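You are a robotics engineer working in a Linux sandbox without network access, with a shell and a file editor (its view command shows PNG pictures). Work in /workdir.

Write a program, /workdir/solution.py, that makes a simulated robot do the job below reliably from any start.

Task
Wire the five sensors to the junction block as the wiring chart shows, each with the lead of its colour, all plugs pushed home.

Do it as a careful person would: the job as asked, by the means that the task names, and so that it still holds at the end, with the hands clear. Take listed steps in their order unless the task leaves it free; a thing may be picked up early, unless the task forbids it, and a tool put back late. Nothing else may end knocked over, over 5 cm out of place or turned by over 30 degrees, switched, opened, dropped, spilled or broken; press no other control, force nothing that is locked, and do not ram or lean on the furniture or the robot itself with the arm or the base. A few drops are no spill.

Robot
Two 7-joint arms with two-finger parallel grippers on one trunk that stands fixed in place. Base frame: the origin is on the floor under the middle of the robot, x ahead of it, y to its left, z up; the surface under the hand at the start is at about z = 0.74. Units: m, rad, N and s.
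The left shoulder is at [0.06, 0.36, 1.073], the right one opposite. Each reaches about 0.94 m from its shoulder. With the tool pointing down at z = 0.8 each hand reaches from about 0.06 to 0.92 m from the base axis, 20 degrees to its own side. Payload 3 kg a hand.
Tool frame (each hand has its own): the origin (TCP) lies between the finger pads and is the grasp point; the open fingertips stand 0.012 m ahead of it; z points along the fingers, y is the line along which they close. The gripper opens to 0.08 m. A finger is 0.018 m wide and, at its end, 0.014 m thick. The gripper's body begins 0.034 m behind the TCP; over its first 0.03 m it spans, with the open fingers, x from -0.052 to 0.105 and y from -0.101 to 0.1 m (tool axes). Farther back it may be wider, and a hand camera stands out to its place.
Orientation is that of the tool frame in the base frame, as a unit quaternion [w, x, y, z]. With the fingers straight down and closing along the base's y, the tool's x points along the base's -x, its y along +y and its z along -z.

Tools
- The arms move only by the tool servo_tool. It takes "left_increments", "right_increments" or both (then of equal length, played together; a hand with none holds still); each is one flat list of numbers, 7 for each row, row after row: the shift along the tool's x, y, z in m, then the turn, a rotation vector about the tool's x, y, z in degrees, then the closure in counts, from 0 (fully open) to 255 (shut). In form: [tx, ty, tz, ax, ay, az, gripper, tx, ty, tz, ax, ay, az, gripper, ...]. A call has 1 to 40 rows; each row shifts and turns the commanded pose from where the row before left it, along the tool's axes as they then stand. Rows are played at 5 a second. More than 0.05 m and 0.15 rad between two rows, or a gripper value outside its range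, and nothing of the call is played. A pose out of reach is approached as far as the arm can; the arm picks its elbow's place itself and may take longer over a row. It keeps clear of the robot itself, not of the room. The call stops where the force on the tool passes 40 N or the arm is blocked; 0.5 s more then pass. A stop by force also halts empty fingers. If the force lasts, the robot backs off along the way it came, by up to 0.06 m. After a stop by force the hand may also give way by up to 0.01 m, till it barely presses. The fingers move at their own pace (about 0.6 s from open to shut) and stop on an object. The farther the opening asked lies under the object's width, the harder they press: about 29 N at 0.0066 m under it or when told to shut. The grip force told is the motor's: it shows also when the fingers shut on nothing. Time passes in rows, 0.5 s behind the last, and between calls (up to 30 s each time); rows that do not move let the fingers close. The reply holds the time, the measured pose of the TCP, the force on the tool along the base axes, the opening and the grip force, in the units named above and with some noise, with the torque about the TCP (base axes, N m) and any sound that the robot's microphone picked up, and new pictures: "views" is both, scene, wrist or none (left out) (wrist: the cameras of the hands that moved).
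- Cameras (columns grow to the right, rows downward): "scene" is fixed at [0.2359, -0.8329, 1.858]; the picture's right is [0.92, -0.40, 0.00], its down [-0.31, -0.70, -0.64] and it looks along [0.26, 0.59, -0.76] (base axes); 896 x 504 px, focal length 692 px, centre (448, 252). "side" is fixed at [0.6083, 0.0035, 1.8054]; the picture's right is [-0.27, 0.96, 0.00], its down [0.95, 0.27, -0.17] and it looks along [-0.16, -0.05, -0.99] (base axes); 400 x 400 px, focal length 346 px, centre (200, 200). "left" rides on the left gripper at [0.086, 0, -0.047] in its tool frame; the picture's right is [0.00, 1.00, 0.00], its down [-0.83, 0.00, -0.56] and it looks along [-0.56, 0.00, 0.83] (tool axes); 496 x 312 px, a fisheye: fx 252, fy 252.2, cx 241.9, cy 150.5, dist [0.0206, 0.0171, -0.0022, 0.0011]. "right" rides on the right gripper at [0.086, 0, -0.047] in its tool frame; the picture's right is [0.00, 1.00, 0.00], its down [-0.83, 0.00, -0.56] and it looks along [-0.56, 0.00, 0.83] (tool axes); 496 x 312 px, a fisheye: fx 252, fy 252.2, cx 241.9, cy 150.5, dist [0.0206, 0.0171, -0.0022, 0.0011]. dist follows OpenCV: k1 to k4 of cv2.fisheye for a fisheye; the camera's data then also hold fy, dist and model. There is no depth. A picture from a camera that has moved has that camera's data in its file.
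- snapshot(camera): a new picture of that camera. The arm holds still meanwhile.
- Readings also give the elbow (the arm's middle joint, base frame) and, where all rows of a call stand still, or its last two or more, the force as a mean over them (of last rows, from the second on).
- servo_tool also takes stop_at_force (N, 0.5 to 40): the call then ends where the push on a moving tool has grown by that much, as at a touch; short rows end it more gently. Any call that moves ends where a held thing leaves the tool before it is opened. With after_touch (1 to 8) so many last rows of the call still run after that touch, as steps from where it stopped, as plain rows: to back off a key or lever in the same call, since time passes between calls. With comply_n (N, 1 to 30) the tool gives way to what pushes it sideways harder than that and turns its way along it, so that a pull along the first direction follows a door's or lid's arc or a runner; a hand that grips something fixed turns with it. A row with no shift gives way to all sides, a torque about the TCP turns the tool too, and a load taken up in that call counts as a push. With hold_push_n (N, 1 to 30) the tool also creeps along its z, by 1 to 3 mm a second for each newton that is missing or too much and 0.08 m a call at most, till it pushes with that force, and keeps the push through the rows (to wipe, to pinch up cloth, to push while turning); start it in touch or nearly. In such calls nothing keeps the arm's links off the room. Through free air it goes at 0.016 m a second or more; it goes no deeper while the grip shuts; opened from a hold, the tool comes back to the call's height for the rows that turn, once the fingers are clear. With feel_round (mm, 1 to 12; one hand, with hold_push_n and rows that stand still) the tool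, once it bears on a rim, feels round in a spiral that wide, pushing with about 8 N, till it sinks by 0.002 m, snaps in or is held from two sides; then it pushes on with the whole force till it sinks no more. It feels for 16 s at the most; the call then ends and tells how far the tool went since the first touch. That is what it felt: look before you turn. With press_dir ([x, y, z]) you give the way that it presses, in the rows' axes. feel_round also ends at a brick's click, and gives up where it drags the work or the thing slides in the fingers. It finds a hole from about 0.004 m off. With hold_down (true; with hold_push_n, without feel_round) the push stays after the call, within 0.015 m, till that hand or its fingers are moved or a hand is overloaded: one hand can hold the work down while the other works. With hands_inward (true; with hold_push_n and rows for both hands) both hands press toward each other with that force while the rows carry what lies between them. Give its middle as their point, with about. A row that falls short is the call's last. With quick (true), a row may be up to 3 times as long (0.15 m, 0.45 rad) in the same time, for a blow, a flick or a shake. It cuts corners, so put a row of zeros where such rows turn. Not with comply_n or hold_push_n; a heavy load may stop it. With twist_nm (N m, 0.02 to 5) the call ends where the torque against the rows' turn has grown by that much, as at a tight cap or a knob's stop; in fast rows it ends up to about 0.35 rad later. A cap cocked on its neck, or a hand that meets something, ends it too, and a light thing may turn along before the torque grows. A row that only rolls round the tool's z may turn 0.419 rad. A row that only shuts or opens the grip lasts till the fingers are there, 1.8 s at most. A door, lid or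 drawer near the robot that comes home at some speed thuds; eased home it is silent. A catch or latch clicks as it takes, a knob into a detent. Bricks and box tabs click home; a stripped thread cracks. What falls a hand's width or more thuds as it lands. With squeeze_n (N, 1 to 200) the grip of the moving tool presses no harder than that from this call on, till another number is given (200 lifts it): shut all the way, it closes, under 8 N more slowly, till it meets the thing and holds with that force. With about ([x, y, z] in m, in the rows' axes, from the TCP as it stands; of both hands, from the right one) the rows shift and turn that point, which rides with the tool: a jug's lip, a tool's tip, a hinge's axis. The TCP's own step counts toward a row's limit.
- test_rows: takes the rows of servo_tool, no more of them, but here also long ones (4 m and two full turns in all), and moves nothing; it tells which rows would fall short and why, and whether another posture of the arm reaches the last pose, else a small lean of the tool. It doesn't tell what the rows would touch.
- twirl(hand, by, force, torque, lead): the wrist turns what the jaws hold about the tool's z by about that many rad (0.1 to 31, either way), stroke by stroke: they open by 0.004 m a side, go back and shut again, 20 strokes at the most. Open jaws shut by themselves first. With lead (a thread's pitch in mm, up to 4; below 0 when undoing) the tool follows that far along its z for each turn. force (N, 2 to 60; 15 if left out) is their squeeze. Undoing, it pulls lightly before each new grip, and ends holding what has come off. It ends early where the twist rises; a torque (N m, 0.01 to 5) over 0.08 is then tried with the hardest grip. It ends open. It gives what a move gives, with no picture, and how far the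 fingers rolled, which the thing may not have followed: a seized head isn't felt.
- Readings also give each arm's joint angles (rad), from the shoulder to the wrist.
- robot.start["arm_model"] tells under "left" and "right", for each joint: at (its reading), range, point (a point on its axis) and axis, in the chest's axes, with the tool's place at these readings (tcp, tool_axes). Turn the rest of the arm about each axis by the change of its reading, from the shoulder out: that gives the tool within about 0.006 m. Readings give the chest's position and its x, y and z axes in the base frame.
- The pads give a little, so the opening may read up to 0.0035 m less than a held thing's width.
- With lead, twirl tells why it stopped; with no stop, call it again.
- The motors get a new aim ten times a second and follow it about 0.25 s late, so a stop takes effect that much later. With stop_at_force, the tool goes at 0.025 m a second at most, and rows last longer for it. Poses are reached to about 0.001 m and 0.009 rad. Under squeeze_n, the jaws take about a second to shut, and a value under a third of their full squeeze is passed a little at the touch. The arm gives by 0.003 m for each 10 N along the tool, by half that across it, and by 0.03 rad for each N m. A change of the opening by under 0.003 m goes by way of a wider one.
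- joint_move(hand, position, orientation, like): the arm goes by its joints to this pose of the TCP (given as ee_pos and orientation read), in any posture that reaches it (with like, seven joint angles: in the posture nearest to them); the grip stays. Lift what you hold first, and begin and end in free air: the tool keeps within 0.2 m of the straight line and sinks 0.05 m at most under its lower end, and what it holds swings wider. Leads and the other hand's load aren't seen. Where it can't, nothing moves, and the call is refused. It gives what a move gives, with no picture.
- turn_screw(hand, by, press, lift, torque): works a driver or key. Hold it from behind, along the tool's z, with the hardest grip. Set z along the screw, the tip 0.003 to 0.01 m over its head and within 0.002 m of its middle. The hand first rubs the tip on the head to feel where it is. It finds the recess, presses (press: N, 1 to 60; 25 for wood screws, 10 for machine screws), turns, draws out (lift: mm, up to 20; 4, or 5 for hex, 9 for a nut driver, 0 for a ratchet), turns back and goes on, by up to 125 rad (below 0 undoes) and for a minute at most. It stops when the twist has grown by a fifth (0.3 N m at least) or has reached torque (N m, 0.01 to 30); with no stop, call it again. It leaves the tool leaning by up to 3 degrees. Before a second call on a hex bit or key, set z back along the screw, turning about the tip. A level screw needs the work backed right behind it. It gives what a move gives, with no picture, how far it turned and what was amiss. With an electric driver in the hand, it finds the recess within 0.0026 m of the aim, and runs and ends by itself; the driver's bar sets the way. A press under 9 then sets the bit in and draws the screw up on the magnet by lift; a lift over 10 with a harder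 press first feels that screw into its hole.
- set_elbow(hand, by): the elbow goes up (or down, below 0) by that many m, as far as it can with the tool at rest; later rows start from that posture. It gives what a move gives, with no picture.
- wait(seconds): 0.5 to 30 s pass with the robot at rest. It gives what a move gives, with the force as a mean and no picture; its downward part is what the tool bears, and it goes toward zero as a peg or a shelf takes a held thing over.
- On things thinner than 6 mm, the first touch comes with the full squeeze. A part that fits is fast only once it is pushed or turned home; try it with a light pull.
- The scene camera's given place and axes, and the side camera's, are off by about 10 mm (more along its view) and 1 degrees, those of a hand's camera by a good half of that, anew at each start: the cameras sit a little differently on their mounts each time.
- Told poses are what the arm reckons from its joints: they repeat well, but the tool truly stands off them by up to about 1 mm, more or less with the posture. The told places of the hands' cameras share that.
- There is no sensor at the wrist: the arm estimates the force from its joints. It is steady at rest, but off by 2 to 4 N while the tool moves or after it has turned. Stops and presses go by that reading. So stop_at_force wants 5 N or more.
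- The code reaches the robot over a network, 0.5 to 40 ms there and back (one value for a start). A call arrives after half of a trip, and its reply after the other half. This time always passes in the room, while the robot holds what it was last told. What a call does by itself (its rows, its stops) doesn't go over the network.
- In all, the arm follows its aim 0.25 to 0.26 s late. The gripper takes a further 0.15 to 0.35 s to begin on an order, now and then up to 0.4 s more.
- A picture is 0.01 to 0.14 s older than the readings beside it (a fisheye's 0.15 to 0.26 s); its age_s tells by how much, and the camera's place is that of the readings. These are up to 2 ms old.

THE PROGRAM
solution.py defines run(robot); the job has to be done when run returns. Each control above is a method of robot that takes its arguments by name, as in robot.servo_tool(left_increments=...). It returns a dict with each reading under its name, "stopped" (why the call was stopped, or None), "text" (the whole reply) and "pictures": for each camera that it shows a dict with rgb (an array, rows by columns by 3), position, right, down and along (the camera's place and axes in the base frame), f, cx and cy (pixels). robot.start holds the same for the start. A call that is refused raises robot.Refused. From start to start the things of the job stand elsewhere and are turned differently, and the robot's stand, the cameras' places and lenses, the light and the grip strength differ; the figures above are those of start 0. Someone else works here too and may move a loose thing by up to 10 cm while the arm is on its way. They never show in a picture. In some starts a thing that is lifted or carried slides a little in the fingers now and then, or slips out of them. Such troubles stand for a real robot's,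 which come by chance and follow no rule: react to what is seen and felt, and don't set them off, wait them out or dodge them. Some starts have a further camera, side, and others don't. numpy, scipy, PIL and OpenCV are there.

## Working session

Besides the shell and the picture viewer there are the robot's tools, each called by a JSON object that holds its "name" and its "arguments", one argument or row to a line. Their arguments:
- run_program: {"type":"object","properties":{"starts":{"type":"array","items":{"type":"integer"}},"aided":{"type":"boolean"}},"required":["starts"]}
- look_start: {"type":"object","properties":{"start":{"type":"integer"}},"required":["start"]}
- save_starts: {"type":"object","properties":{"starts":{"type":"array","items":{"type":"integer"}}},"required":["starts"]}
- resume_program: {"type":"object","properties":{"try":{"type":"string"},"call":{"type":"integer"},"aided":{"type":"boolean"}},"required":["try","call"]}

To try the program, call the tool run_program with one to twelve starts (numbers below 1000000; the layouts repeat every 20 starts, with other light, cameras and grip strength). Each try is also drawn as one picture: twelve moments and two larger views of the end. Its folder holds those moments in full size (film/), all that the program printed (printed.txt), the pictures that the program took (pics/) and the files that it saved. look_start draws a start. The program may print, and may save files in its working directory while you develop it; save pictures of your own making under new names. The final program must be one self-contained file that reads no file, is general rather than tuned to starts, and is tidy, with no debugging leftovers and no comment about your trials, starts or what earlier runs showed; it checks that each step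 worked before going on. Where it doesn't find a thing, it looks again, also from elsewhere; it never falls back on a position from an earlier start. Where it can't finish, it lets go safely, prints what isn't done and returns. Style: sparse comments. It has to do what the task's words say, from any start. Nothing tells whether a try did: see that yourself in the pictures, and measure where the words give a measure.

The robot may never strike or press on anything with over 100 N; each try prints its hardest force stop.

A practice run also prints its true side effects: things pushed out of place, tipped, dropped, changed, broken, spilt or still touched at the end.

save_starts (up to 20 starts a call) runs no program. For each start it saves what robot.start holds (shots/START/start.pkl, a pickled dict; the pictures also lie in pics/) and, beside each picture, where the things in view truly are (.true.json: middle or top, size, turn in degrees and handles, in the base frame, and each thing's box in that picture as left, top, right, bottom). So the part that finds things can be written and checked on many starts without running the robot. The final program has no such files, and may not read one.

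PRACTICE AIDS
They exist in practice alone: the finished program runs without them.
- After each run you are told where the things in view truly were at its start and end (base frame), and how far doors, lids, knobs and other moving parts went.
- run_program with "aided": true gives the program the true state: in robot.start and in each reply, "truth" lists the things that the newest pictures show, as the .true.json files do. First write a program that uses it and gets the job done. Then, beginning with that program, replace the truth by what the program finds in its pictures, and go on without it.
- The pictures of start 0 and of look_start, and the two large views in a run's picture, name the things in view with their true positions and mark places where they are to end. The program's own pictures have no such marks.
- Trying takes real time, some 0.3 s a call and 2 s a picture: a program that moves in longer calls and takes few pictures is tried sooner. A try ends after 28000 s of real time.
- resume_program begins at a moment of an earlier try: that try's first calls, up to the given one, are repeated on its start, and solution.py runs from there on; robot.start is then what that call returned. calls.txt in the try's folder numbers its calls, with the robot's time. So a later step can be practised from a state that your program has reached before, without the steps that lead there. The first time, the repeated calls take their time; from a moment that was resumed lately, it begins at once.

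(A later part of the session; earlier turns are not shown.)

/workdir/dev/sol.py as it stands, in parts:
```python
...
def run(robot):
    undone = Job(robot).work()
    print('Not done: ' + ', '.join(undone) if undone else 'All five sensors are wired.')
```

{"name": "run_program", "arguments": {
  "starts": [240,222,223,224,225,226,227,228,229,231,237,241]
}}

```text
start 240: the program ran to its end; ended at 1062 s after 448 calls; force stops 0; side effects: none; picture: runs/037_start240/film.png
truly, at the start (base frame, m): yellow lead middle [0.555, -0.387, 0.743]; yellow plug middle [0.563, -0.273, 0.747], turned 161.0 degrees; yellow plug middle [0.609, -0.286, 0.747], turned -14.0 degrees; orange lead middle [0.451, 0.145, 0.743]; orange plug middle [0.38, 0.063, 0.747], turned 156.0 degrees; orange plug middle [0.422, 0.03, 0.747], turned 151.0 degrees; green lead middle [0.785, 0.236, 0.743]; green plug middle [0.719, 0.143, 0.747], turned 153.0 degrees; green plug middle [0.763, 0.124, 0.747], turned 143.0 degrees; purple lead middle [0.385, -0.298, 0.743]; purple plug middle [0.424, -0.19, 0.747], turned 145.0 degrees; purple plug middle [0.465, -0.216, 0.747], turned -30.0 degrees; black lead middle [0.449, 0.243, 0.745]; black plug middle [0.386, 0.146, 0.747], turned 159.0 degrees; black plug middle [0.441, 0.127, 0.747], turned 172.0 degrees; wiring chart middle [0.848, -0.131, 0.873], turned -88.0 degrees
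truly, at the end (base frame, m): yellow lead middle [0.568, 0.06, 0.894]; yellow plug middle [0.662, 0.07, 0.813], turned -164.0 degrees; yellow plug middle [0.482, 0.022, 0.787], turned -18.0 degrees; orange lead middle [0.603, -0.044, 0.856]; orange plug middle [0.662, 0.01, 0.813], turned 99.0 degrees; orange plug middle [0.532, 0.022, 0.787], turned -153.0 degrees; green lead middle [0.568, -0.072, 0.898]; green plug middle [0.482, -0.074, 0.787], turned -137.0 degrees; green plug middle [0.662, -0.05, 0.813], turned 70.0 degrees; purple lead middle [0.627, -0.019, 0.841]; purple plug middle [0.662, -0.11, 0.813], turned 86.0 degrees; purple plug middle [0.532, -0.026, 0.787], turned 22.0 degrees; black lead middle [0.6, -0.139, 0.904]; black plug middle [0.662, -0.17, 0.813], turned -16.0 degrees; black plug middle [0.532, -0.122, 0.787], turned 179.0 degrees
447 t=1056 seated 10 tries [0, 0, 0, 0, 0]

start 222: the program ran to its end; ended at 1012 s after 443 calls; force stops 0; side effects: none; picture: runs/037_start222/film.png
truly, at the start (base frame, m): yellow lead middle [0.71, -0.368, 0.743]; yellow plug middle [0.661, -0.265, 0.747], turned -169.0 degrees; yellow plug middle [0.707, -0.254, 0.747], turned 15.0 degrees; orange lead middle [0.577, 0.202, 0.745]; orange plug middle [0.501, 0.118, 0.747], turned -43.0 degrees; orange plug middle [0.545, 0.091, 0.747], turned -21.0 degrees; green lead middle [0.752, 0.265, 0.743]; green plug middle [0.704, 0.161, 0.747], turned 164.0 degrees; green plug middle [0.751, 0.15, 0.747], turned 154.0 degrees; purple lead middle [0.623, -0.473, 0.743]; purple plug middle [0.59, -0.364, 0.747], turned -178.0 degrees; purple plug middle [0.638, -0.359, 0.747], turned 7.0 degrees; black lead middle [0.56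, 0.207, 0.745]; black plug middle [0.598, 0.099, 0.748], turned -62.0 degrees; black plug middle [0.649, 0.131, 0.748], turned -100.0 degrees
truly, at the end (base frame, m): yellow lead middle [0.679, -0.035, 0.89]; yellow plug middle [0.582, -0.028, 0.787], turned -32.0 degrees; yellow plug middle [0.762, 0.02, 0.813], turned -100.0 degrees; orange lead middle [0.704, -0.081, 0.884]; orange plug middle [0.762, -0.04, 0.813], turned 100.0 degrees; orange plug middle [0.632, -0.028, 0.787], turned -150.0 degrees; green lead middle [0.673, -0.134, 0.897]; green plug middle [0.582, -0.124, 0.787], turned -56.0 degrees; green plug middle [0.762, -0.1, 0.813], turned -66.0 degrees; purple lead middle [0.717, -0.076, 0.882]; purple plug middle [0.632, -0.076, 0.788], turned -86.0 degrees; purple plug middle [0.762, -0.16, 0.814], turned 66.0 degrees; black lead middle [0.688, -0.167, 0.892]; black plug middle [0.762, -0.22, 0.813], turned -115.0 degrees; black plug middle [0.633, -0.172, 0.788], turned 103.0 degrees
442 t=1005 seated 10 tries [0, 0, 0, 1, 0]

start 223: the program ran to its end; ended at 1071 s after 459 calls; force stops 0; side effects: none; picture: runs/037_start223/film.png
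truly, at the start (base frame, m): yellow lead middle [0.779, -0.275, 0.743]; yellow plug middle [0.708, -0.185, 0.747], turned -156.0 degrees; yellow plug middle [0.751, -0.164, 0.747], turned 29.0 degrees; orange lead middle [0.515, 0.422, 0.743]; orange plug middle [0.547, 0.312, 0.747], turned -155.0 degrees; orange plug middle [0.585, 0.334, 0.747], turned 27.0 degrees; green lead middle [0.689, 0.353, 0.744]; green plug middle [0.716, 0.244, 0.747], turned 24.0 degrees; green plug middle [0.755, 0.259, 0.747], turned 24.0 degrees; purple lead middle [0.58, -0.244, 0.743]; purple plug middle [0.559, -0.132, 0.747], turned 176.0 degrees; purple plug middle [0.607, -0.133, 0.747], turned 1.0 degrees; black lead middle [0.628, 0.335, 0.744]; black plug middle [0.579, 0.231, 0.747], turned -15.0 degrees; black plug middle [0.626, 0.221, 0.747], turned -15.0 degrees
truly, at the end (base frame, m): yellow lead middle [0.683, 0.109, 0.885]; yellow plug middle [0.582, 0.122, 0.787], turned -4.0 degrees; yellow plug middle [0.762, 0.17, 0.813], turned -98.0 degrees; orange lead middle [0.686, 0.081, 0.892]; orange plug middle [0.632, 0.122, 0.787], turned -106.0 degrees; orange plug middle [0.762, 0.11, 0.813], turned -6.0 degrees; green lead middle [0.682, 0.007, 0.888]; green plug middle [0.583, 0.026, 0.787], turned -53.0 degrees; green plug middle [0.762, 0.05, 0.813], turned -74.0 degrees; purple lead middle [0.68, -0.025, 0.85]; purple plug middle [0.762, -0.01, 0.813], turned 149.0 degrees; purple plug middle [0.633, 0.074, 0.787], turned 142.0 degrees; black lead middle [0.697, -0.049, 0.903]; black plug middle [0.762, -0.07, 0.813], turned -19.0 degrees; black plug middle [0.632, -0.022, 0.787], turned -150.0 degrees
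458 t=1066 seated 10 tries [0, 1, 0, 0, 2]

start 224: the program ran to its end; ended at 1152 s after 489 calls; force stops 0; side effects: none; picture: runs/037_start224/film.png
truly, at the start (base frame, m): yellow lead middle [0.509, -0.47, 0.743]; yellow plug middle [0.545, -0.362, 0.747], turned 147.0 degrees; yellow plug middle [0.586, -0.386, 0.747], turned -29.0 degrees; orange lead middle [0.345, 0.2, 0.742]; orange plug middle [0.378, 0.09, 0.747], turned -151.0 degrees; orange plug middle [0.419, 0.114, 0.747], turned -151.0 degrees; green lead middle [0.694, 0.236, 0.743]; green plug middle [0.641, 0.135, 0.747], turned 160.0 degrees; green plug middle [0.687, 0.122, 0.747], turned 150.0 degrees; purple lead middle [0.612, -0.356, 0.747]; purple plug middle [0.561, -0.256, 0.747], turned -165.0 degrees; purple plug middle [0.607, -0.243, 0.747], turned -165.0 degrees; black lead middle [0.542, 0.173, 0.743]; black plug middle [0.531, 0.059, 0.747], turned -177.0 degrees; black plug middle [0.579, 0.064, 0.747], turned 173.0 degrees; wiring chart middle [0.861, -0.193, 0.873], turned -99.0 degrees
truly, at the end (base frame, m): yellow lead middle [0.585, -0.052, 0.876]; yellow plug middle [0.482, -0.028, 0.787], turned -32.0 degrees; yellow plug middle [0.662, 0.02, 0.813], turned -110.0 degrees; orange lead middle [0.599, -0.081, 0.885]; orange plug middle [0.662, -0.04, 0.813], turned 88.0 degrees; orange plug middle [0.532, -0.028, 0.787], turned 140.0 degrees; green lead middle [0.582, -0.139, 0.892]; green plug middle [0.482, -0.124, 0.787], turned -73.0 degrees; green plug middle [0.662, -0.1, 0.813], turned -97.0 degrees; purple lead middle [0.612, -0.056, 0.84]; purple plug middle [0.532, -0.076, 0.787], turned -66.0 degrees; purple plug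 middle [0.662, -0.159, 0.814], turned -103.0 degrees; black lead middle [0.615, -0.143, 0.87]; black plug middle [0.532, -0.172, 0.787], turned 176.0 degrees; black plug middle [0.662, -0.22, 0.813], turned -79.0 degrees
487 t=1144 seated 10 tries [0, 0, 0, 2, 0]

start 225: the program ran to its end; ended at 1029 s after 441 calls; force stops 0; side effects: none; picture: runs/037_start225/film.png
truly, at the start (base frame, m): yellow lead middle [0.722, -0.421, 0.743]; yellow plug middle [0.718, -0.306, 0.747], turned 167.0 degrees; yellow plug middle [0.765, -0.315, 0.747], turned -8.0 degrees; orange lead middle [0.542, 0.163, 0.743]; orange plug middle [0.564, 0.051, 0.747], turned -161.0 degrees; orange plug middle [0.608, 0.07, 0.747], turned 26.0 degrees; green lead middle [0.731, 0.218, 0.743]; green plug middle [0.763, 0.108, 0.747], turned 29.0 degrees; green plug middle [0.805, 0.131, 0.747], turned -159.0 degrees; purple lead middle [0.642, -0.456, 0.743]; purple plug middle [0.589, -0.355, 0.747], turned -167.0 degrees; purple plug middle [0.635, -0.342, 0.747], turned 17.0 degrees; black lead middle [0.724, 0.152, 0.746]; black plug middle [0.691, 0.046, 0.747], turned -12.0 degrees; black plug middle [0.738, 0.036, 0.747], turned -11.0 degrees
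truly, at the end (base frame, m): yellow lead middle [0.743, -0.041, 0.874]; yellow plug middle [0.633, -0.028, 0.787], turned 69.0 degrees; yellow plug middle [0.812, 0.02, 0.813], turned -103.0 degrees; orange lead middle [0.75, -0.069, 0.893]; orange plug middle [0.812, -0.04, 0.813], turned 98.0 degrees; orange plug middle [0.682, -0.028, 0.787], turned 159.0 degrees; green lead middle [0.731, -0.154, 0.882]; green plug middle [0.812, -0.1, 0.813], turned 114.0 degrees; green plug middle [0.632, -0.124, 0.787], turned 107.0 degrees; purple lead middle [0.771, -0.069, 0.867]; purple plug middle [0.682, -0.076, 0.787], turned -87.0 degrees; purple plug middle [0.812, -0.159, 0.813], turned 58.0 degrees; black lead middle [0.769, -0.142, 0.832]; black plug middle [0.682, -0.172, 0.787], turned -172.0 degrees; black plug middle [0.812, -0.219, 0.813], turned 30.0 degrees
438 t=1023 seated 10 tries [0, 0, 0, 0, 0]

start 226: the program ran to its end; ended at 985 s after 424 calls; force stops 0; side effects: none; picture: runs/037_start226/film.png
truly, at the start (base frame, m): yellow lead middle [0.502, -0.362, 0.745]; yellow plug middle [0.538, -0.255, 0.747], turned -67.0 degrees; yellow plug middle [0.581, -0.277, 0.747], turned -76.0 degrees; orange lead middle [0.353, 0.262, 0.743]; orange plug middle [0.366, 0.149, 0.747], turned -161.0 degrees; orange plug middle [0.412, 0.164, 0.747], turned -164.0 degrees; green lead middle [0.765, 0.311, 0.743]; green plug middle [0.687, 0.227, 0.747], turned 145.0 degrees; green plug middle [0.728, 0.202, 0.747], turned 135.0 degrees; purple lead middle [0.543, -0.273, 0.743]; purple plug middle [0.547, -0.158, 0.747], turned 10.0 degrees; purple plug middle [0.594, -0.17, 0.747], turned -10.0 degrees; black lead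 middle [0.521, 0.292, 0.743]; black plug middle [0.5, 0.18, 0.747], turned 178.0 degrees; black plug middle [0.548, 0.181, 0.747], turned 168.0 degrees; wiring chart middle [0.87, -0.113, 0.873], turned -102.0 degrees
truly, at the end (base frame, m): yellow lead middle [0.567, 0.095, 0.892]; yellow plug middle [0.662, 0.12, 0.813], turned -63.0 degrees; yellow plug middle [0.482, 0.072, 0.787], turned 43.0 degrees; orange lead middle [0.588, 0.048, 0.899]; orange plug middle [0.532, 0.072, 0.787], turned -117.0 degrees; orange plug middle [0.662, 0.06, 0.813], turned 116.0 degrees; green lead middle [0.582, -0.032, 0.894]; green plug middle [0.483, -0.024, 0.787], turned -61.0 degrees; green plug middle [0.662, 0.0, 0.813], turned -95.0 degrees; purple lead middle [0.603, 0.011, 0.897]; purple plug middle [0.532, 0.024, 0.787], turned -74.0 degrees; purple plug middle [0.662, -0.06, 0.813], turned 71.0 degrees; black lead middle [0.611, -0.044, 0.874]; black plug middle [0.531, -0.072, 0.787], turned -166.0 degrees; black plug middle [0.662, -0.12, 0.813], turned -81.0 degrees
423 t=980 seated 10 tries [0, 0, 0, 0, 0]

start 227: the program ran to its end; ended at 968 s after 413 calls; force stops 0; side effects: none; picture: runs/037_start227/film.png
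truly, at the start (base frame, m): yellow lead middle [0.657, -0.306, 0.743]; yellow plug middle [0.579, -0.223, 0.747], turned -151.0 degrees; yellow plug middle [0.62, -0.198, 0.747], turned 33.0 degrees; orange lead middle [0.47, 0.292, 0.743]; orange plug middle [0.426, 0.188, 0.747], turned 165.0 degrees; orange plug middle [0.473, 0.179, 0.747], turned -8.0 degrees; green lead middle [0.597, 0.396, 0.745]; green plug middle [0.589, 0.284, 0.747], turned -134.0 degrees; green plug middle [0.638, 0.287, 0.748], turned -38.0 degrees; purple lead middle [0.495, -0.299, 0.743]; purple plug middle [0.453, -0.192, 0.747], turned -173.0 degrees; purple plug middle [0.5, -0.185, 0.747], turned 12.0 degrees; black lead middle [0.599, 0.3, 0.743]; black plug middle [0.523, 0.214, 0.747], turned 149.0 degrees; black plug middle [0.565, 0.191, 0.747], turned 146.0 degrees; wiring chart middle [0.848, 0.131, 0.873], turned -75.0 degrees
truly, at the end (base frame, m): yellow lead middle [0.569, 0.111, 0.894]; yellow plug middle [0.662, 0.12, 0.813], turned -155.0 degrees; yellow plug middle [0.482, 0.072, 0.787], turned -12.0 degrees; orange lead middle [0.608, 0.006, 0.856]; orange plug middle [0.662, 0.06, 0.813], turned 116.0 degrees; orange plug middle [0.532, 0.072, 0.787], turned -176.0 degrees; green lead middle [0.574, -0.033, 0.878]; green plug middle [0.482, -0.024, 0.787], turned -107.0 degrees; green plug middle [0.662, 0.0, 0.813], turned 76.0 degrees; purple lead middle [0.633, 0.04, 0.843]; purple plug middle [0.663, -0.059, 0.814], turned 76.0 degrees; purple plug middle [0.532, 0.024, 0.787], turned -10.0 degrees; black lead middle [0.617, -0.031, 0.844]; black plug middle [0.532, -0.072, 0.787], turned -158.0 degrees; black plug middle [0.661, -0.12, 0.814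], turned -92.0 degrees
412 t=962 seated 10 tries [0, 1, 0, 0, 0]

start 228: the program ran to its end; ended at 1152 s after 486 calls; force stops 0; side effects: none; picture: runs/037_start228/film.png
truly, at the start (base frame, m): yellow lead middle [0.587, -0.305, 0.745]; yellow plug middle [0.612, -0.195, 0.747], turned 156.0 degrees; yellow plug middle [0.656, -0.213, 0.747], turned 155.0 degrees; orange lead middle [0.433, 0.284, 0.743]; orange plug middle [0.464, 0.174, 0.747], turned -156.0 degrees; orange plug middle [0.506, 0.197, 0.747], turned 31.0 degrees; green lead middle [0.714, 0.328, 0.745]; green plug middle [0.677, 0.219, 0.747], turned -10.0 degrees; green plug middle [0.725, 0.214, 0.747], turned -7.0 degrees; purple lead middle [0.514, -0.358, 0.744]; purple plug middle [0.422, -0.294, 0.747], turned 45.0 degrees; purple plug middle [0.436, -0.279, 0.747], turned 55.0 degrees; black lead middle [0.668, 0.239, 0.743]; black plug middle [0.61, 0.141, 0.747], turned 157.0 degrees; black plug middle [0.655, 0.126, 0.747], turned -14.0 degrees; wiring chart middle [0.888, 0.052, 0.873], turned -83.0 degrees
truly, at the end (base frame, m): yellow lead middle [0.639, -0.003, 0.866]; yellow plug middle [0.712, 0.07, 0.813], turned 162.0 degrees; yellow plug middle [0.532, 0.022, 0.787], turned 163.0 degrees; orange lead middle [0.648, 0.053, 0.889]; orange plug middle [0.582, 0.022, 0.787], turned 158.0 degrees; orange plug middle [0.712, 0.01, 0.813], turned 41.0 degrees; green lead middle [0.631, -0.12, 0.858]; green plug middle [0.712, -0.05, 0.813], turned 104.0 degrees; green plug middle [0.532, -0.074, 0.787], turned 111.0 degrees; purple lead middle [0.685, -0.013, 0.845]; purple plug middle [0.583, -0.025, 0.788], turned -113.0 degrees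; purple plug middle [0.713, -0.109, 0.814], turned -130.0 degrees; black lead middle [0.683, -0.103, 0.835]; black plug middle [0.583, -0.122, 0.788], turned 124.0 degrees; black plug middle [0.712, -0.17, 0.815], turned -100.0 degrees
484 t=1146 seated 10 tries [0, 0, 0, 0, 0]

start 229: the program ran to its end; ended at 952 s after 400 calls; force stops 0; side effects: none; picture: runs/037_start229/film.png
truly, at the start (base frame, m): yellow lead middle [0.541, -0.249, 0.743]; yellow plug middle [0.562, -0.137, 0.747], turned 155.0 degrees; yellow plug middle [0.606, -0.155, 0.747], turned -21.0 degrees; orange lead middle [0.444, 0.345, 0.743]; orange plug middle [0.394, 0.243, 0.747], turned 162.0 degrees; orange plug middle [0.44, 0.232, 0.747], turned -11.0 degrees; green lead middle [0.625, 0.366, 0.743]; green plug middle [0.596, 0.255, 0.747], turned 174.0 degrees; green plug middle [0.644, 0.253, 0.747], turned 164.0 degrees; purple lead middle [0.375, -0.205, 0.743]; purple plug middle [0.362, -0.091, 0.747], turned 172.0 degrees; purple plug middle [0.41, -0.096, 0.747], turned -4.0 degrees; black lead middle [0.546, 0.315, 0.743]; black plug middle [0.499, 0.211, 0.747], turned 164.0 degrees; black plug middle [0.546, 0.201, 0.747], turned 154.0 degrees; wiring chart middle [0.83, 0.116, 0.873], turned -101.0 degrees
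truly, at the end (base frame, m): yellow lead middle [0.57, 0.155, 0.897]; yellow plug middle [0.662, 0.17, 0.813], turned -161.0 degrees; yellow plug middle [0.482, 0.122, 0.787], turned -8.0 degrees; orange lead middle [0.608, 0.057, 0.861]; orange plug middle [0.662, 0.11, 0.813], turned 115.0 degrees; orange plug middle [0.532, 0.122, 0.787], turned -159.0 degrees; green lead middle [0.577, 0.016, 0.893]; green plug middle [0.482, 0.026, 0.787], turned -106.0 degrees; green plug middle [0.662, 0.05, 0.813], turned 113.0 degrees; purple lead middle [0.58, -0.024, 0.846]; purple plug middle [0.662, -0.01, 0.813], turned -161.0 degrees; purple plug middle [0.533, 0.074, 0.787], turned 88.0 degrees; black lead middle [0.616, 0.01, 0.86]; black plug middle [0.532, -0.022, 0.788], turned -151.0 degrees; black plug middle [0.662, -0.07, 0.813], turned -59.0 degrees
399 t=947 seated 10 tries [0, 0, 0, 0, 0]

start 231: the program ran to its end; ended at 1143 s after 489 calls; force stops 0; side effects: none; picture: runs/037_start231/film.png
truly, at the start (base frame, m): yellow lead middle [0.661, -0.45, 0.743]; yellow plug middle [0.586, -0.363, 0.747], turned -154.0 degrees; yellow plug middle [0.628, -0.34, 0.747], turned 31.0 degrees; orange lead middle [0.438, 0.263, 0.743]; orange plug middle [0.44, 0.149, 0.747], turned -172.0 degrees; orange plug middle [0.486, 0.16, 0.747], turned 120.0 degrees; green lead middle [0.642, 0.252, 0.743]; green plug middle [0.668, 0.14, 0.747], turned -159.0 degrees; green plug middle [0.711, 0.16, 0.747], turned -169.0 degrees; purple lead middle [0.544, -0.365, 0.743]; purple plug middle [0.528, -0.253, 0.747], turned 177.0 degrees; purple plug middle [0.576, -0.254, 0.747], turned -1.0 degrees; black lead middle [0.479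, 0.134, 0.754]; black plug middle [0.433, 0.05, 0.747], turned -155.0 degrees; black plug middle [0.475, 0.073, 0.747], turned -152.0 degrees; wiring chart middle [0.92, -0.15, 0.873], turned -80.0 degrees
truly, at the end (base frame, m): yellow lead middle [0.635, -0.046, 0.882]; yellow plug middle [0.532, -0.028, 0.787], turned -61.0 degrees; yellow plug middle [0.712, 0.02, 0.813], turned -9.0 degrees; orange lead middle [0.646, -0.078, 0.884]; orange plug middle [0.582, -0.028, 0.787], turned -63.0 degrees; orange plug middle [0.712, -0.04, 0.813], turned -70.0 degrees; green lead middle [0.615, -0.14, 0.894]; green plug middle [0.532, -0.124, 0.787], turned -120.0 degrees; green plug middle [0.712, -0.1, 0.813], turned 67.0 degrees; purple lead middle [0.631, -0.138, 0.894]; purple plug middle [0.582, -0.076, 0.787], turned -60.0 degrees; purple plug middle [0.712, -0.16, 0.813], turned 161.0 degrees; black lead middle [0.613, -0.228, 0.836]; black plug middle [0.712, -0.22, 0.813], turned 64.0 degrees; black plug middle [0.582, -0.172, 0.787], turned -168.0 degrees; yellow finger middle [0.599, 1.01, 0.757], turned 175.0 degrees
488 t=1137 seated 10 tries [0, 0, 0, 0, 0]

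start 237: the program ran to its end; ended at 1000 s after 423 calls; force stops 0; side effects: none; picture: runs/037_start237/film.png
truly, at the start (base frame, m): yellow lead middle [0.566, -0.395, 0.743]; yellow plug middle [0.536, -0.285, 0.747], turned -180.0 degrees; yellow plug middle [0.584, -0.282, 0.747], turned 5.0 degrees; orange lead middle [0.308, 0.195, 0.743]; orange plug middle [0.351, 0.089, 0.747], turned -146.0 degrees; orange plug middle [0.39, 0.116, 0.747], turned -146.0 degrees; green lead middle [0.601, 0.276, 0.743]; green plug middle [0.617, 0.163, 0.747], turned -164.0 degrees; green plug middle [0.662, 0.18, 0.747], turned -174.0 degrees; purple lead middle [0.494, -0.408, 0.743]; purple plug middle [0.439, -0.308, 0.747], turned -166.0 degrees; purple plug middle [0.484, -0.294, 0.747], turned 19.0 degrees; black lead middle [0.503, 0.288, 0.743]; black plug middle [0.448, 0.187, 0.747], turned 159.0 degrees; black plug middle [0.494, 0.173, 0.747], turned 149.0 degrees; wiring chart middle [0.84, 0.068, 0.873], turned -92.0 degrees
truly, at the end (base frame, m): yellow lead middle [0.519, 0.058, 0.895]; yellow plug middle [0.612, 0.07, 0.813], turned -161.0 degrees; yellow plug middle [0.432, 0.022, 0.787], turned -20.0 degrees; orange lead middle [0.554, 0.062, 0.862]; orange plug middle [0.481, 0.022, 0.787], turned -140.0 degrees; orange plug middle [0.612, 0.01, 0.813], turned 30.0 degrees; green lead middle [0.529, -0.096, 0.886]; green plug middle [0.612, -0.05, 0.813], turned 77.0 degrees; green plug middle [0.432, -0.074, 0.787], turned 106.0 degrees; purple lead middle [0.555, -0.028, 0.887]; purple plug middle [0.482, -0.026, 0.787], turned -73.0 degrees; purple plug middle [0.612, -0.11, 0.813], turned 69.0 degrees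; black lead middle [0.575, -0.134, 0.865]; black plug middle [0.612, -0.17, 0.813], turned -20.0 degrees; black plug middle [0.482, -0.122, 0.787], turned -168.0 degrees
422 t=994 seated 10 tries [0, 0, 0, 0, 0]

start 241: the program ran to its end; ended at 1110 s after 485 calls; force stops 0; side effects: none; picture: runs/037_start241/film.png
truly, at the start (base frame, m): yellow lead middle [0.635, -0.322, 0.744]; yellow plug middle [0.666, -0.212, 0.747], turned -27.0 degrees; yellow plug middle [0.709, -0.235, 0.747], turned -30.0 degrees; orange lead middle [0.552, 0.188, 0.743]; orange plug middle [0.489, 0.094, 0.747], turned -14.0 degrees; orange plug middle [0.534, 0.075, 0.747], turned -20.0 degrees; green lead middle [0.772, 0.322, 0.743]; green plug middle [0.724, 0.218, 0.747], turned 164.0 degrees; green plug middle [0.771, 0.207, 0.747], turned 154.0 degrees; purple lead middle [0.627, -0.348, 0.746]; purple plug middle [0.54, -0.27, 0.748], turned 3.0 degrees; purple plug middle [0.583, -0.245, 0.747], turned 25.0 degrees; black lead middle [0.511, 0.279, 0.744]; black plug middle [0.488, 0.164, 0.747], turned -179.0 degrees; black plug middle [0.557, 0.172, 0.747], turned -124.0 degrees; wiring chart middle [0.94, -0.129, 0.873], turned -98.0 degrees
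truly, at the end (base frame, m): yellow lead middle [0.673, 0.058, 0.894]; yellow plug middle [0.582, 0.022, 0.787], turned 151.0 degrees; yellow plug middle [0.762, 0.07, 0.813], turned 28.0 degrees; orange lead middle [0.697, -0.021, 0.893]; orange plug middle [0.762, 0.01, 0.813], turned 131.0 degrees; orange plug middle [0.632, 0.022, 0.787], turned 100.0 degrees; green lead middle [0.679, -0.1, 0.884]; green plug middle [0.582, -0.074, 0.787], turned -72.0 degrees; green plug middle [0.762, -0.05, 0.813], turned -56.0 degrees; purple lead middle [0.693, -0.05, 0.9]; purple plug middle [0.632, -0.026, 0.787], turned -64.0 degrees; purple plug middle [0.762, -0.11, 0.814], turned 79.0 degrees; black lead middle [0.681, -0.147, 0.903]; black plug middle [0.762, -0.171, 0.814], turned -58.0 degrees; black plug middle [0.632, -0.122, 0.787], turned 120.0 degrees
483 t=1103 seated 10 tries [0, 1, 0, 0, 0]
```

```bash
cd /workdir/dev && rm -rf parts_v4 && cp -r parts parts_v4; python3 q.py '037_*' | sed 's/stopped in row [0-9]* (\(.\)[a-z]* hand): the held thing left the tool/LEFT\1/g; s/All five sensors are wired.//; s/ (0\.[5-9][0-9][^)]*)//g; s/survey [^|]*//; s/\(again \[[^]]*\]\) \[[^]]*\]/\1/g' | cut -c1-900
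```

```text
037_start222  || 49 p R ready 0.0 SLIP @56 || 62 p R ready 2.8 hoist [0 0 0 0] 0.0 ddR+ L+ || 130 b R ready 2.0 hoist [0 0 0.3 0.08] 0.5 dR+ L+ || 187 g L CABLE 0.05 6.9 hoist [0 0 0.3 0.08] 0.5 dd swap dddL+ R+ || 291 o L ready 0.0 elbow hoist [0 0 0 0] 0.0 ddL+ held 0.52 a-7 u9 t37 ins R [155 -53] 4.2 + || 360 y R ready 0.0 hoist [0 0 0 0] 0.0 dang 0.32 s0 10@225 ddL+ elbow R+ || 442 audit  END 10 442 t=1005 
037_start223  || 47 p R CABLE 0.08 9.4 hoist [0 0 0 0] 0.0 dd swap dL+ R+ || 128 b L ready 0.0 hoist [0 0 0 0] 0.0 d LEFTr SLIP @147 hoist [0 0 0 0] 0.0 dd thud | LEFTr SLIP @173 hoist [0 0 0 0.08] 0.2 dR+ elbow L+ || 224 g L CABLE 0.09 12.1 elbow re -2 -2 0 1.39 hoist [0 0 0 0] 0.0 dd swap dL+ R+ || 306 o L ready 0.0 hoist [0 0 0 0] 0.0 ddL thud | LEFTl SLIP @344 hoist [0 0 0 0] 0.0 dang 0.64 s1 34@159 catch l [75 -48 34] 1.5 held 0.56 a-8 u11 t37 L+ R+ || 396 y R ready 0.0 hoist [0 0 0 0.08] 0.2 dL+ R+ || 458 audit  END 10 458 t=1066 
037_start224  || 48 p R CABLE 0.05 6.7 hoist [0 0 0 0] 0.0 dd swap dR thud | LEFTr SLIP @99 hoist [0 0 0 0] 0.0 ddR LEFTl SLIP @131 hoist [0 0 0 0] 0.0 dang 0.65 s0 34@342 R+ L+ || 181 b L ready 0.0 hoist [0 0 0 0] 0.0 ddR+ L+ || 249 g L CABLE 0.05 6.9 hoist [0 0 0 0.08] 0.2 dd swap ddL+ R+ || 341 o R ready 2.0 elbow hoist [0 0 0.3 0] 0.3 dang 0.43 s31 24@76 dL+ R+ || 412 y R ready 0.0 hoist [0 0 0 0] 0.0 dd held 0.53 a-8 u9 t38 L+ elbow R+ || 487 audit p1+ 1.11 1.0 END 10 487 t=1144 
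037_start225  || 48 p R ready 0.0 hoist [0 0 0 0] 0.0 dang 0.54 s28 31@295 d held 0.35 a-8 u6 t41 R+ L+ || 116 b L ready 1.2 hoist [0 0 0 0] 0.0 dd catch r [170 -48 10] 2.6 R+ L+ || 184 g L CABLE 0.07 8.1 hoist [0 0.4 0.3 0.08] 0.9 dd swap d LEFTl dL+ held 0.37 a-9 u8 t47 R+ || 277 o R ready 2.0 hoist [1 0 0.3 0.08] 2.5 ddL+ held 0.35 a-7 u7 t42 R+ REFUSED joint_move it found no way there; nothing moved || 347 y R ready 0.0 elbow hoist [0 0 0 0] 0.0 REFUSED joint_move it found no way there; nothing moved dd swap dang 0.60 s0 36@140 L+ held 0.40 a-10 u8 t48 R+ || 438 audit p1+ 1.21 1.0 END 10 438 t=1023 
037_start226  || 49 p R ready 0.0 hoist [0 0 0 0] 0.0 dR+ L+ || 105 b L ready 0.0 hoist [0 0 0 0] 0.0 ddR+ L+ || 174 g L CABLE 0.06 7.8 hoist [0 0 0 0.08] 0.2 dd swap dddL+ R+ || 280 o L ready 3.0 hoist [0 0 0 0] 0.0 dd held 0.40 a-6 u9 t44 L+ R+ || 348 y L ready 2.0 hoist [0 0 0.3 0.08] 0.5 ddL+ R+ || 423 audit  END 10 423 t=980 
037_start227  || 49 p R ready 0.8 hoist [0 0 0 0] 0.0 ddR+ L+ || 117 b L ready 0.0 hoist [0 0 0 0] 0.0 dR+ L+ || 173 g L ready 2.6 hoist [0 0 0 0] 0.0 dL+ R+ || 229 o L ready 0.0 hoist [0 0 0 0] 0.0 thud | LEFTl SLIP @237 || 243 o L ready 0.0 hoist [0 0 0 0] 0.0 ddL+ TOUCHl caught [-0.0142 0.0352 0.0377] [-2.8 -4.2 0.2] R+ || 313 y R ready 0.0 hoist [0 0 0 0] 0.0 ddL+ R+ || 388 audit p1+ 1.13 1.5 RL again [0.1 -0.6 -0.3] 0.0133 again [0.6 -0.1 -1.7] 0.0129 || 412 audit p1+ 1.19 1.5 END 10 412 t=962 
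037_start228  || 48 p R CABLE 0.04 6.8 hoist [0 0 0 0] 0.0 dd swap dR+ L+ || 130 b L PLUG 7.0 hoist [0 0 0 0] 0.0 dd swap F7 d held 0.55 a-8 u9 t38 R+ L+ || 212 g L CABLE 0.07 8.8 hoist [0 0.4 0 0] 0.4 REFUSED joint_move it found no way there; nothing moved dd swap F9 dL+ elbow R+ || 296 o R ready 2.0 hoist [0.5 0 0.3 0.08] 1.5 dL+ TOUCHl caught [-0.0047 0.0133 0.0156] [0.3 -1.5 -3.1] TOUCHl caught [-0.0147 0.0313 0.0538] [-2.4 -3 -0.9] elbow R+ || 357 y (0.47) (0.46 [72 -170 7] -2) R CABLE 0.10 10.1 hoist [0 0.4 0 0] 0.4 dd swap ddL+ R+ || 459 audit p1+ 1.19 2.5 RL again [0.2 -2.1 1.7] 0.0129 again [1.1 -1.6 0.4] 0.0122 TOUCHr caught [-0.0026 -0.0013 -0.0048] [-1.7 -2.7 3.1] || 484 audit p1+ 1.07 1.3 END 10 484 t=1146 
037_start229  || 49 p R PLUG 4.0 hoist [0 0.4 0 0] 78.0 dd swap d ins L [115 -45] 4.4 + R+ || 132 b L ready 0.0 hoist [0 0 0 0] 0.0 dR+ L+ || 189 g L ready 1.3 hoist [0 0 0 0] 0.0 dd ins L [115 -46] 3.1 + R+ || 257 o L ready 0.0 hoist [0 0 0 0] 0.0 ddL+ R+ || 325 y R ready 0.0 hoist [0 0 0 0] 0.0 ddL+ R+ || 399 audit b1+ 0.84 -2.0 END 10 399 t=947 
037_start231  || 49 p R PLUG 4.4 hoist [0 0 0 0] 0.0 dd swap F7 dR+ L+ || 131 b L PLUG 5.7 re 0 0 1 0.69 hoist [0 0.4 0 0] 0.4 dang 0.61 s18 40@119 dang 0.62 s24 42@143 dang 0.73 s0 34@136 swap dang 0.58 s23 30@276 dang 0.78 s0 33@272 catch l [165 -51 32] 2.4 elbow R+ elbow L+ || 240 g L ready 2.0 hoist [0 0 0 0] 0.0 ddL+ R+ || 308 o L CABLE 0.05 7.0 hoist [0 0 0 0] 0.0 dd swap ddL+ R+ || 401 y R CABLE 0.05 7.4 hoist [0 0 0 0] 0.0 dd swap dL+ R+ || 488 audit p1+ 1.11 1.0 END 10 488 t=1137 
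037_start237  || 48 p R ready 0.0 hoist [0 0 0 0] 0.0 ddR+ L+ || 116 b L ready 0.0 hoist [0 0 0 0] 0.0 d held 0.62 a-13 u12 t45 R+ L+ || 172 g L CABLE 0.05 6.8 hoist [0 0.4 0 0] 0.4 dd swap dL+ TOUCHl caught [0.0049 0.0119 0.0126] [1.8 -1.1 0.4] R+ || 254 o L PLUG 4.4 hoist [0 0.4 0 0] 0.4 dd swap dL+ R+ || 336 y R ready 0.0 hoist [0 0 0 0] 0.0 dL+ R+ || 398 audit p1+ 1.12 1.3 RL LEFTr again [-0.3 -0.4 -0.9] 0.0127 again [-0.1 -0.6 -0.9] 0.012 || 422 audit p1+ 1.11 1.0 END 10 422 t=994 
037_start240  || 49 p L ready 2.4 hoist [1 0 0.3 0.08] 2.5 ddR+ L+ || 118 b L ready 4.8 hoist [0 0 0 0] 0.0 ddR+ held 0.59 a-12 u9 t45 L+ || 187 g L ready 0.3 hoist [0 0 0.6 0] 0.6 ddL+ R+ || 253 o L ready 3.0 hoist [0 0 0 0] 0.0 ddL+ R+ || 322 y R ready 0.0 hoist [0 0 0 0] 0.0 ddL+ held 0.40 a-7 u10 t42 R+ || 397 audit o1+ 1.11 1.0 RL again [-0.4 0.5 -0.6] 0.0133 again [0.3 0 -0.8] 0.0125 || 422 audit o1+ 1.09 2.0 RL again [0.1 0.1 0.2] 0.0133 again [0.6 -0.5 -0.7] 0.0125 || 447 audit o1+ 1.07 1.5 END 10 447 t=1056 
037_start241  || 47 p R ready 3.0 hoist [0 0 0 0] 0.0 ddR+ L+ || 115 b L PLUG 8.0 re -1 1 1 0.67 hoist [0 0.4 0 0] 0.4 dd swap dR+ L+ || 197 g L CABLE 0.04 6.5 hoist [0 0 0.3 0.08] 0.5 dd swap F8 dddL+ R+ || 301 o L CABLE 0.05 6.9 hoist [0 0 0 0] 0.0 dd swap dL thud | LEFTl SLIP @352 hoist [0 0 0 0] 0.0 dL+ elbow R+ || 403 y R ready 9.7 hoist [0 0 0 0] 0.0 dang 0.25 s0 19@293 ddL+ R+ || 483 audit p1+ 1.16 1.0 END 10 483 t=1103 
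```

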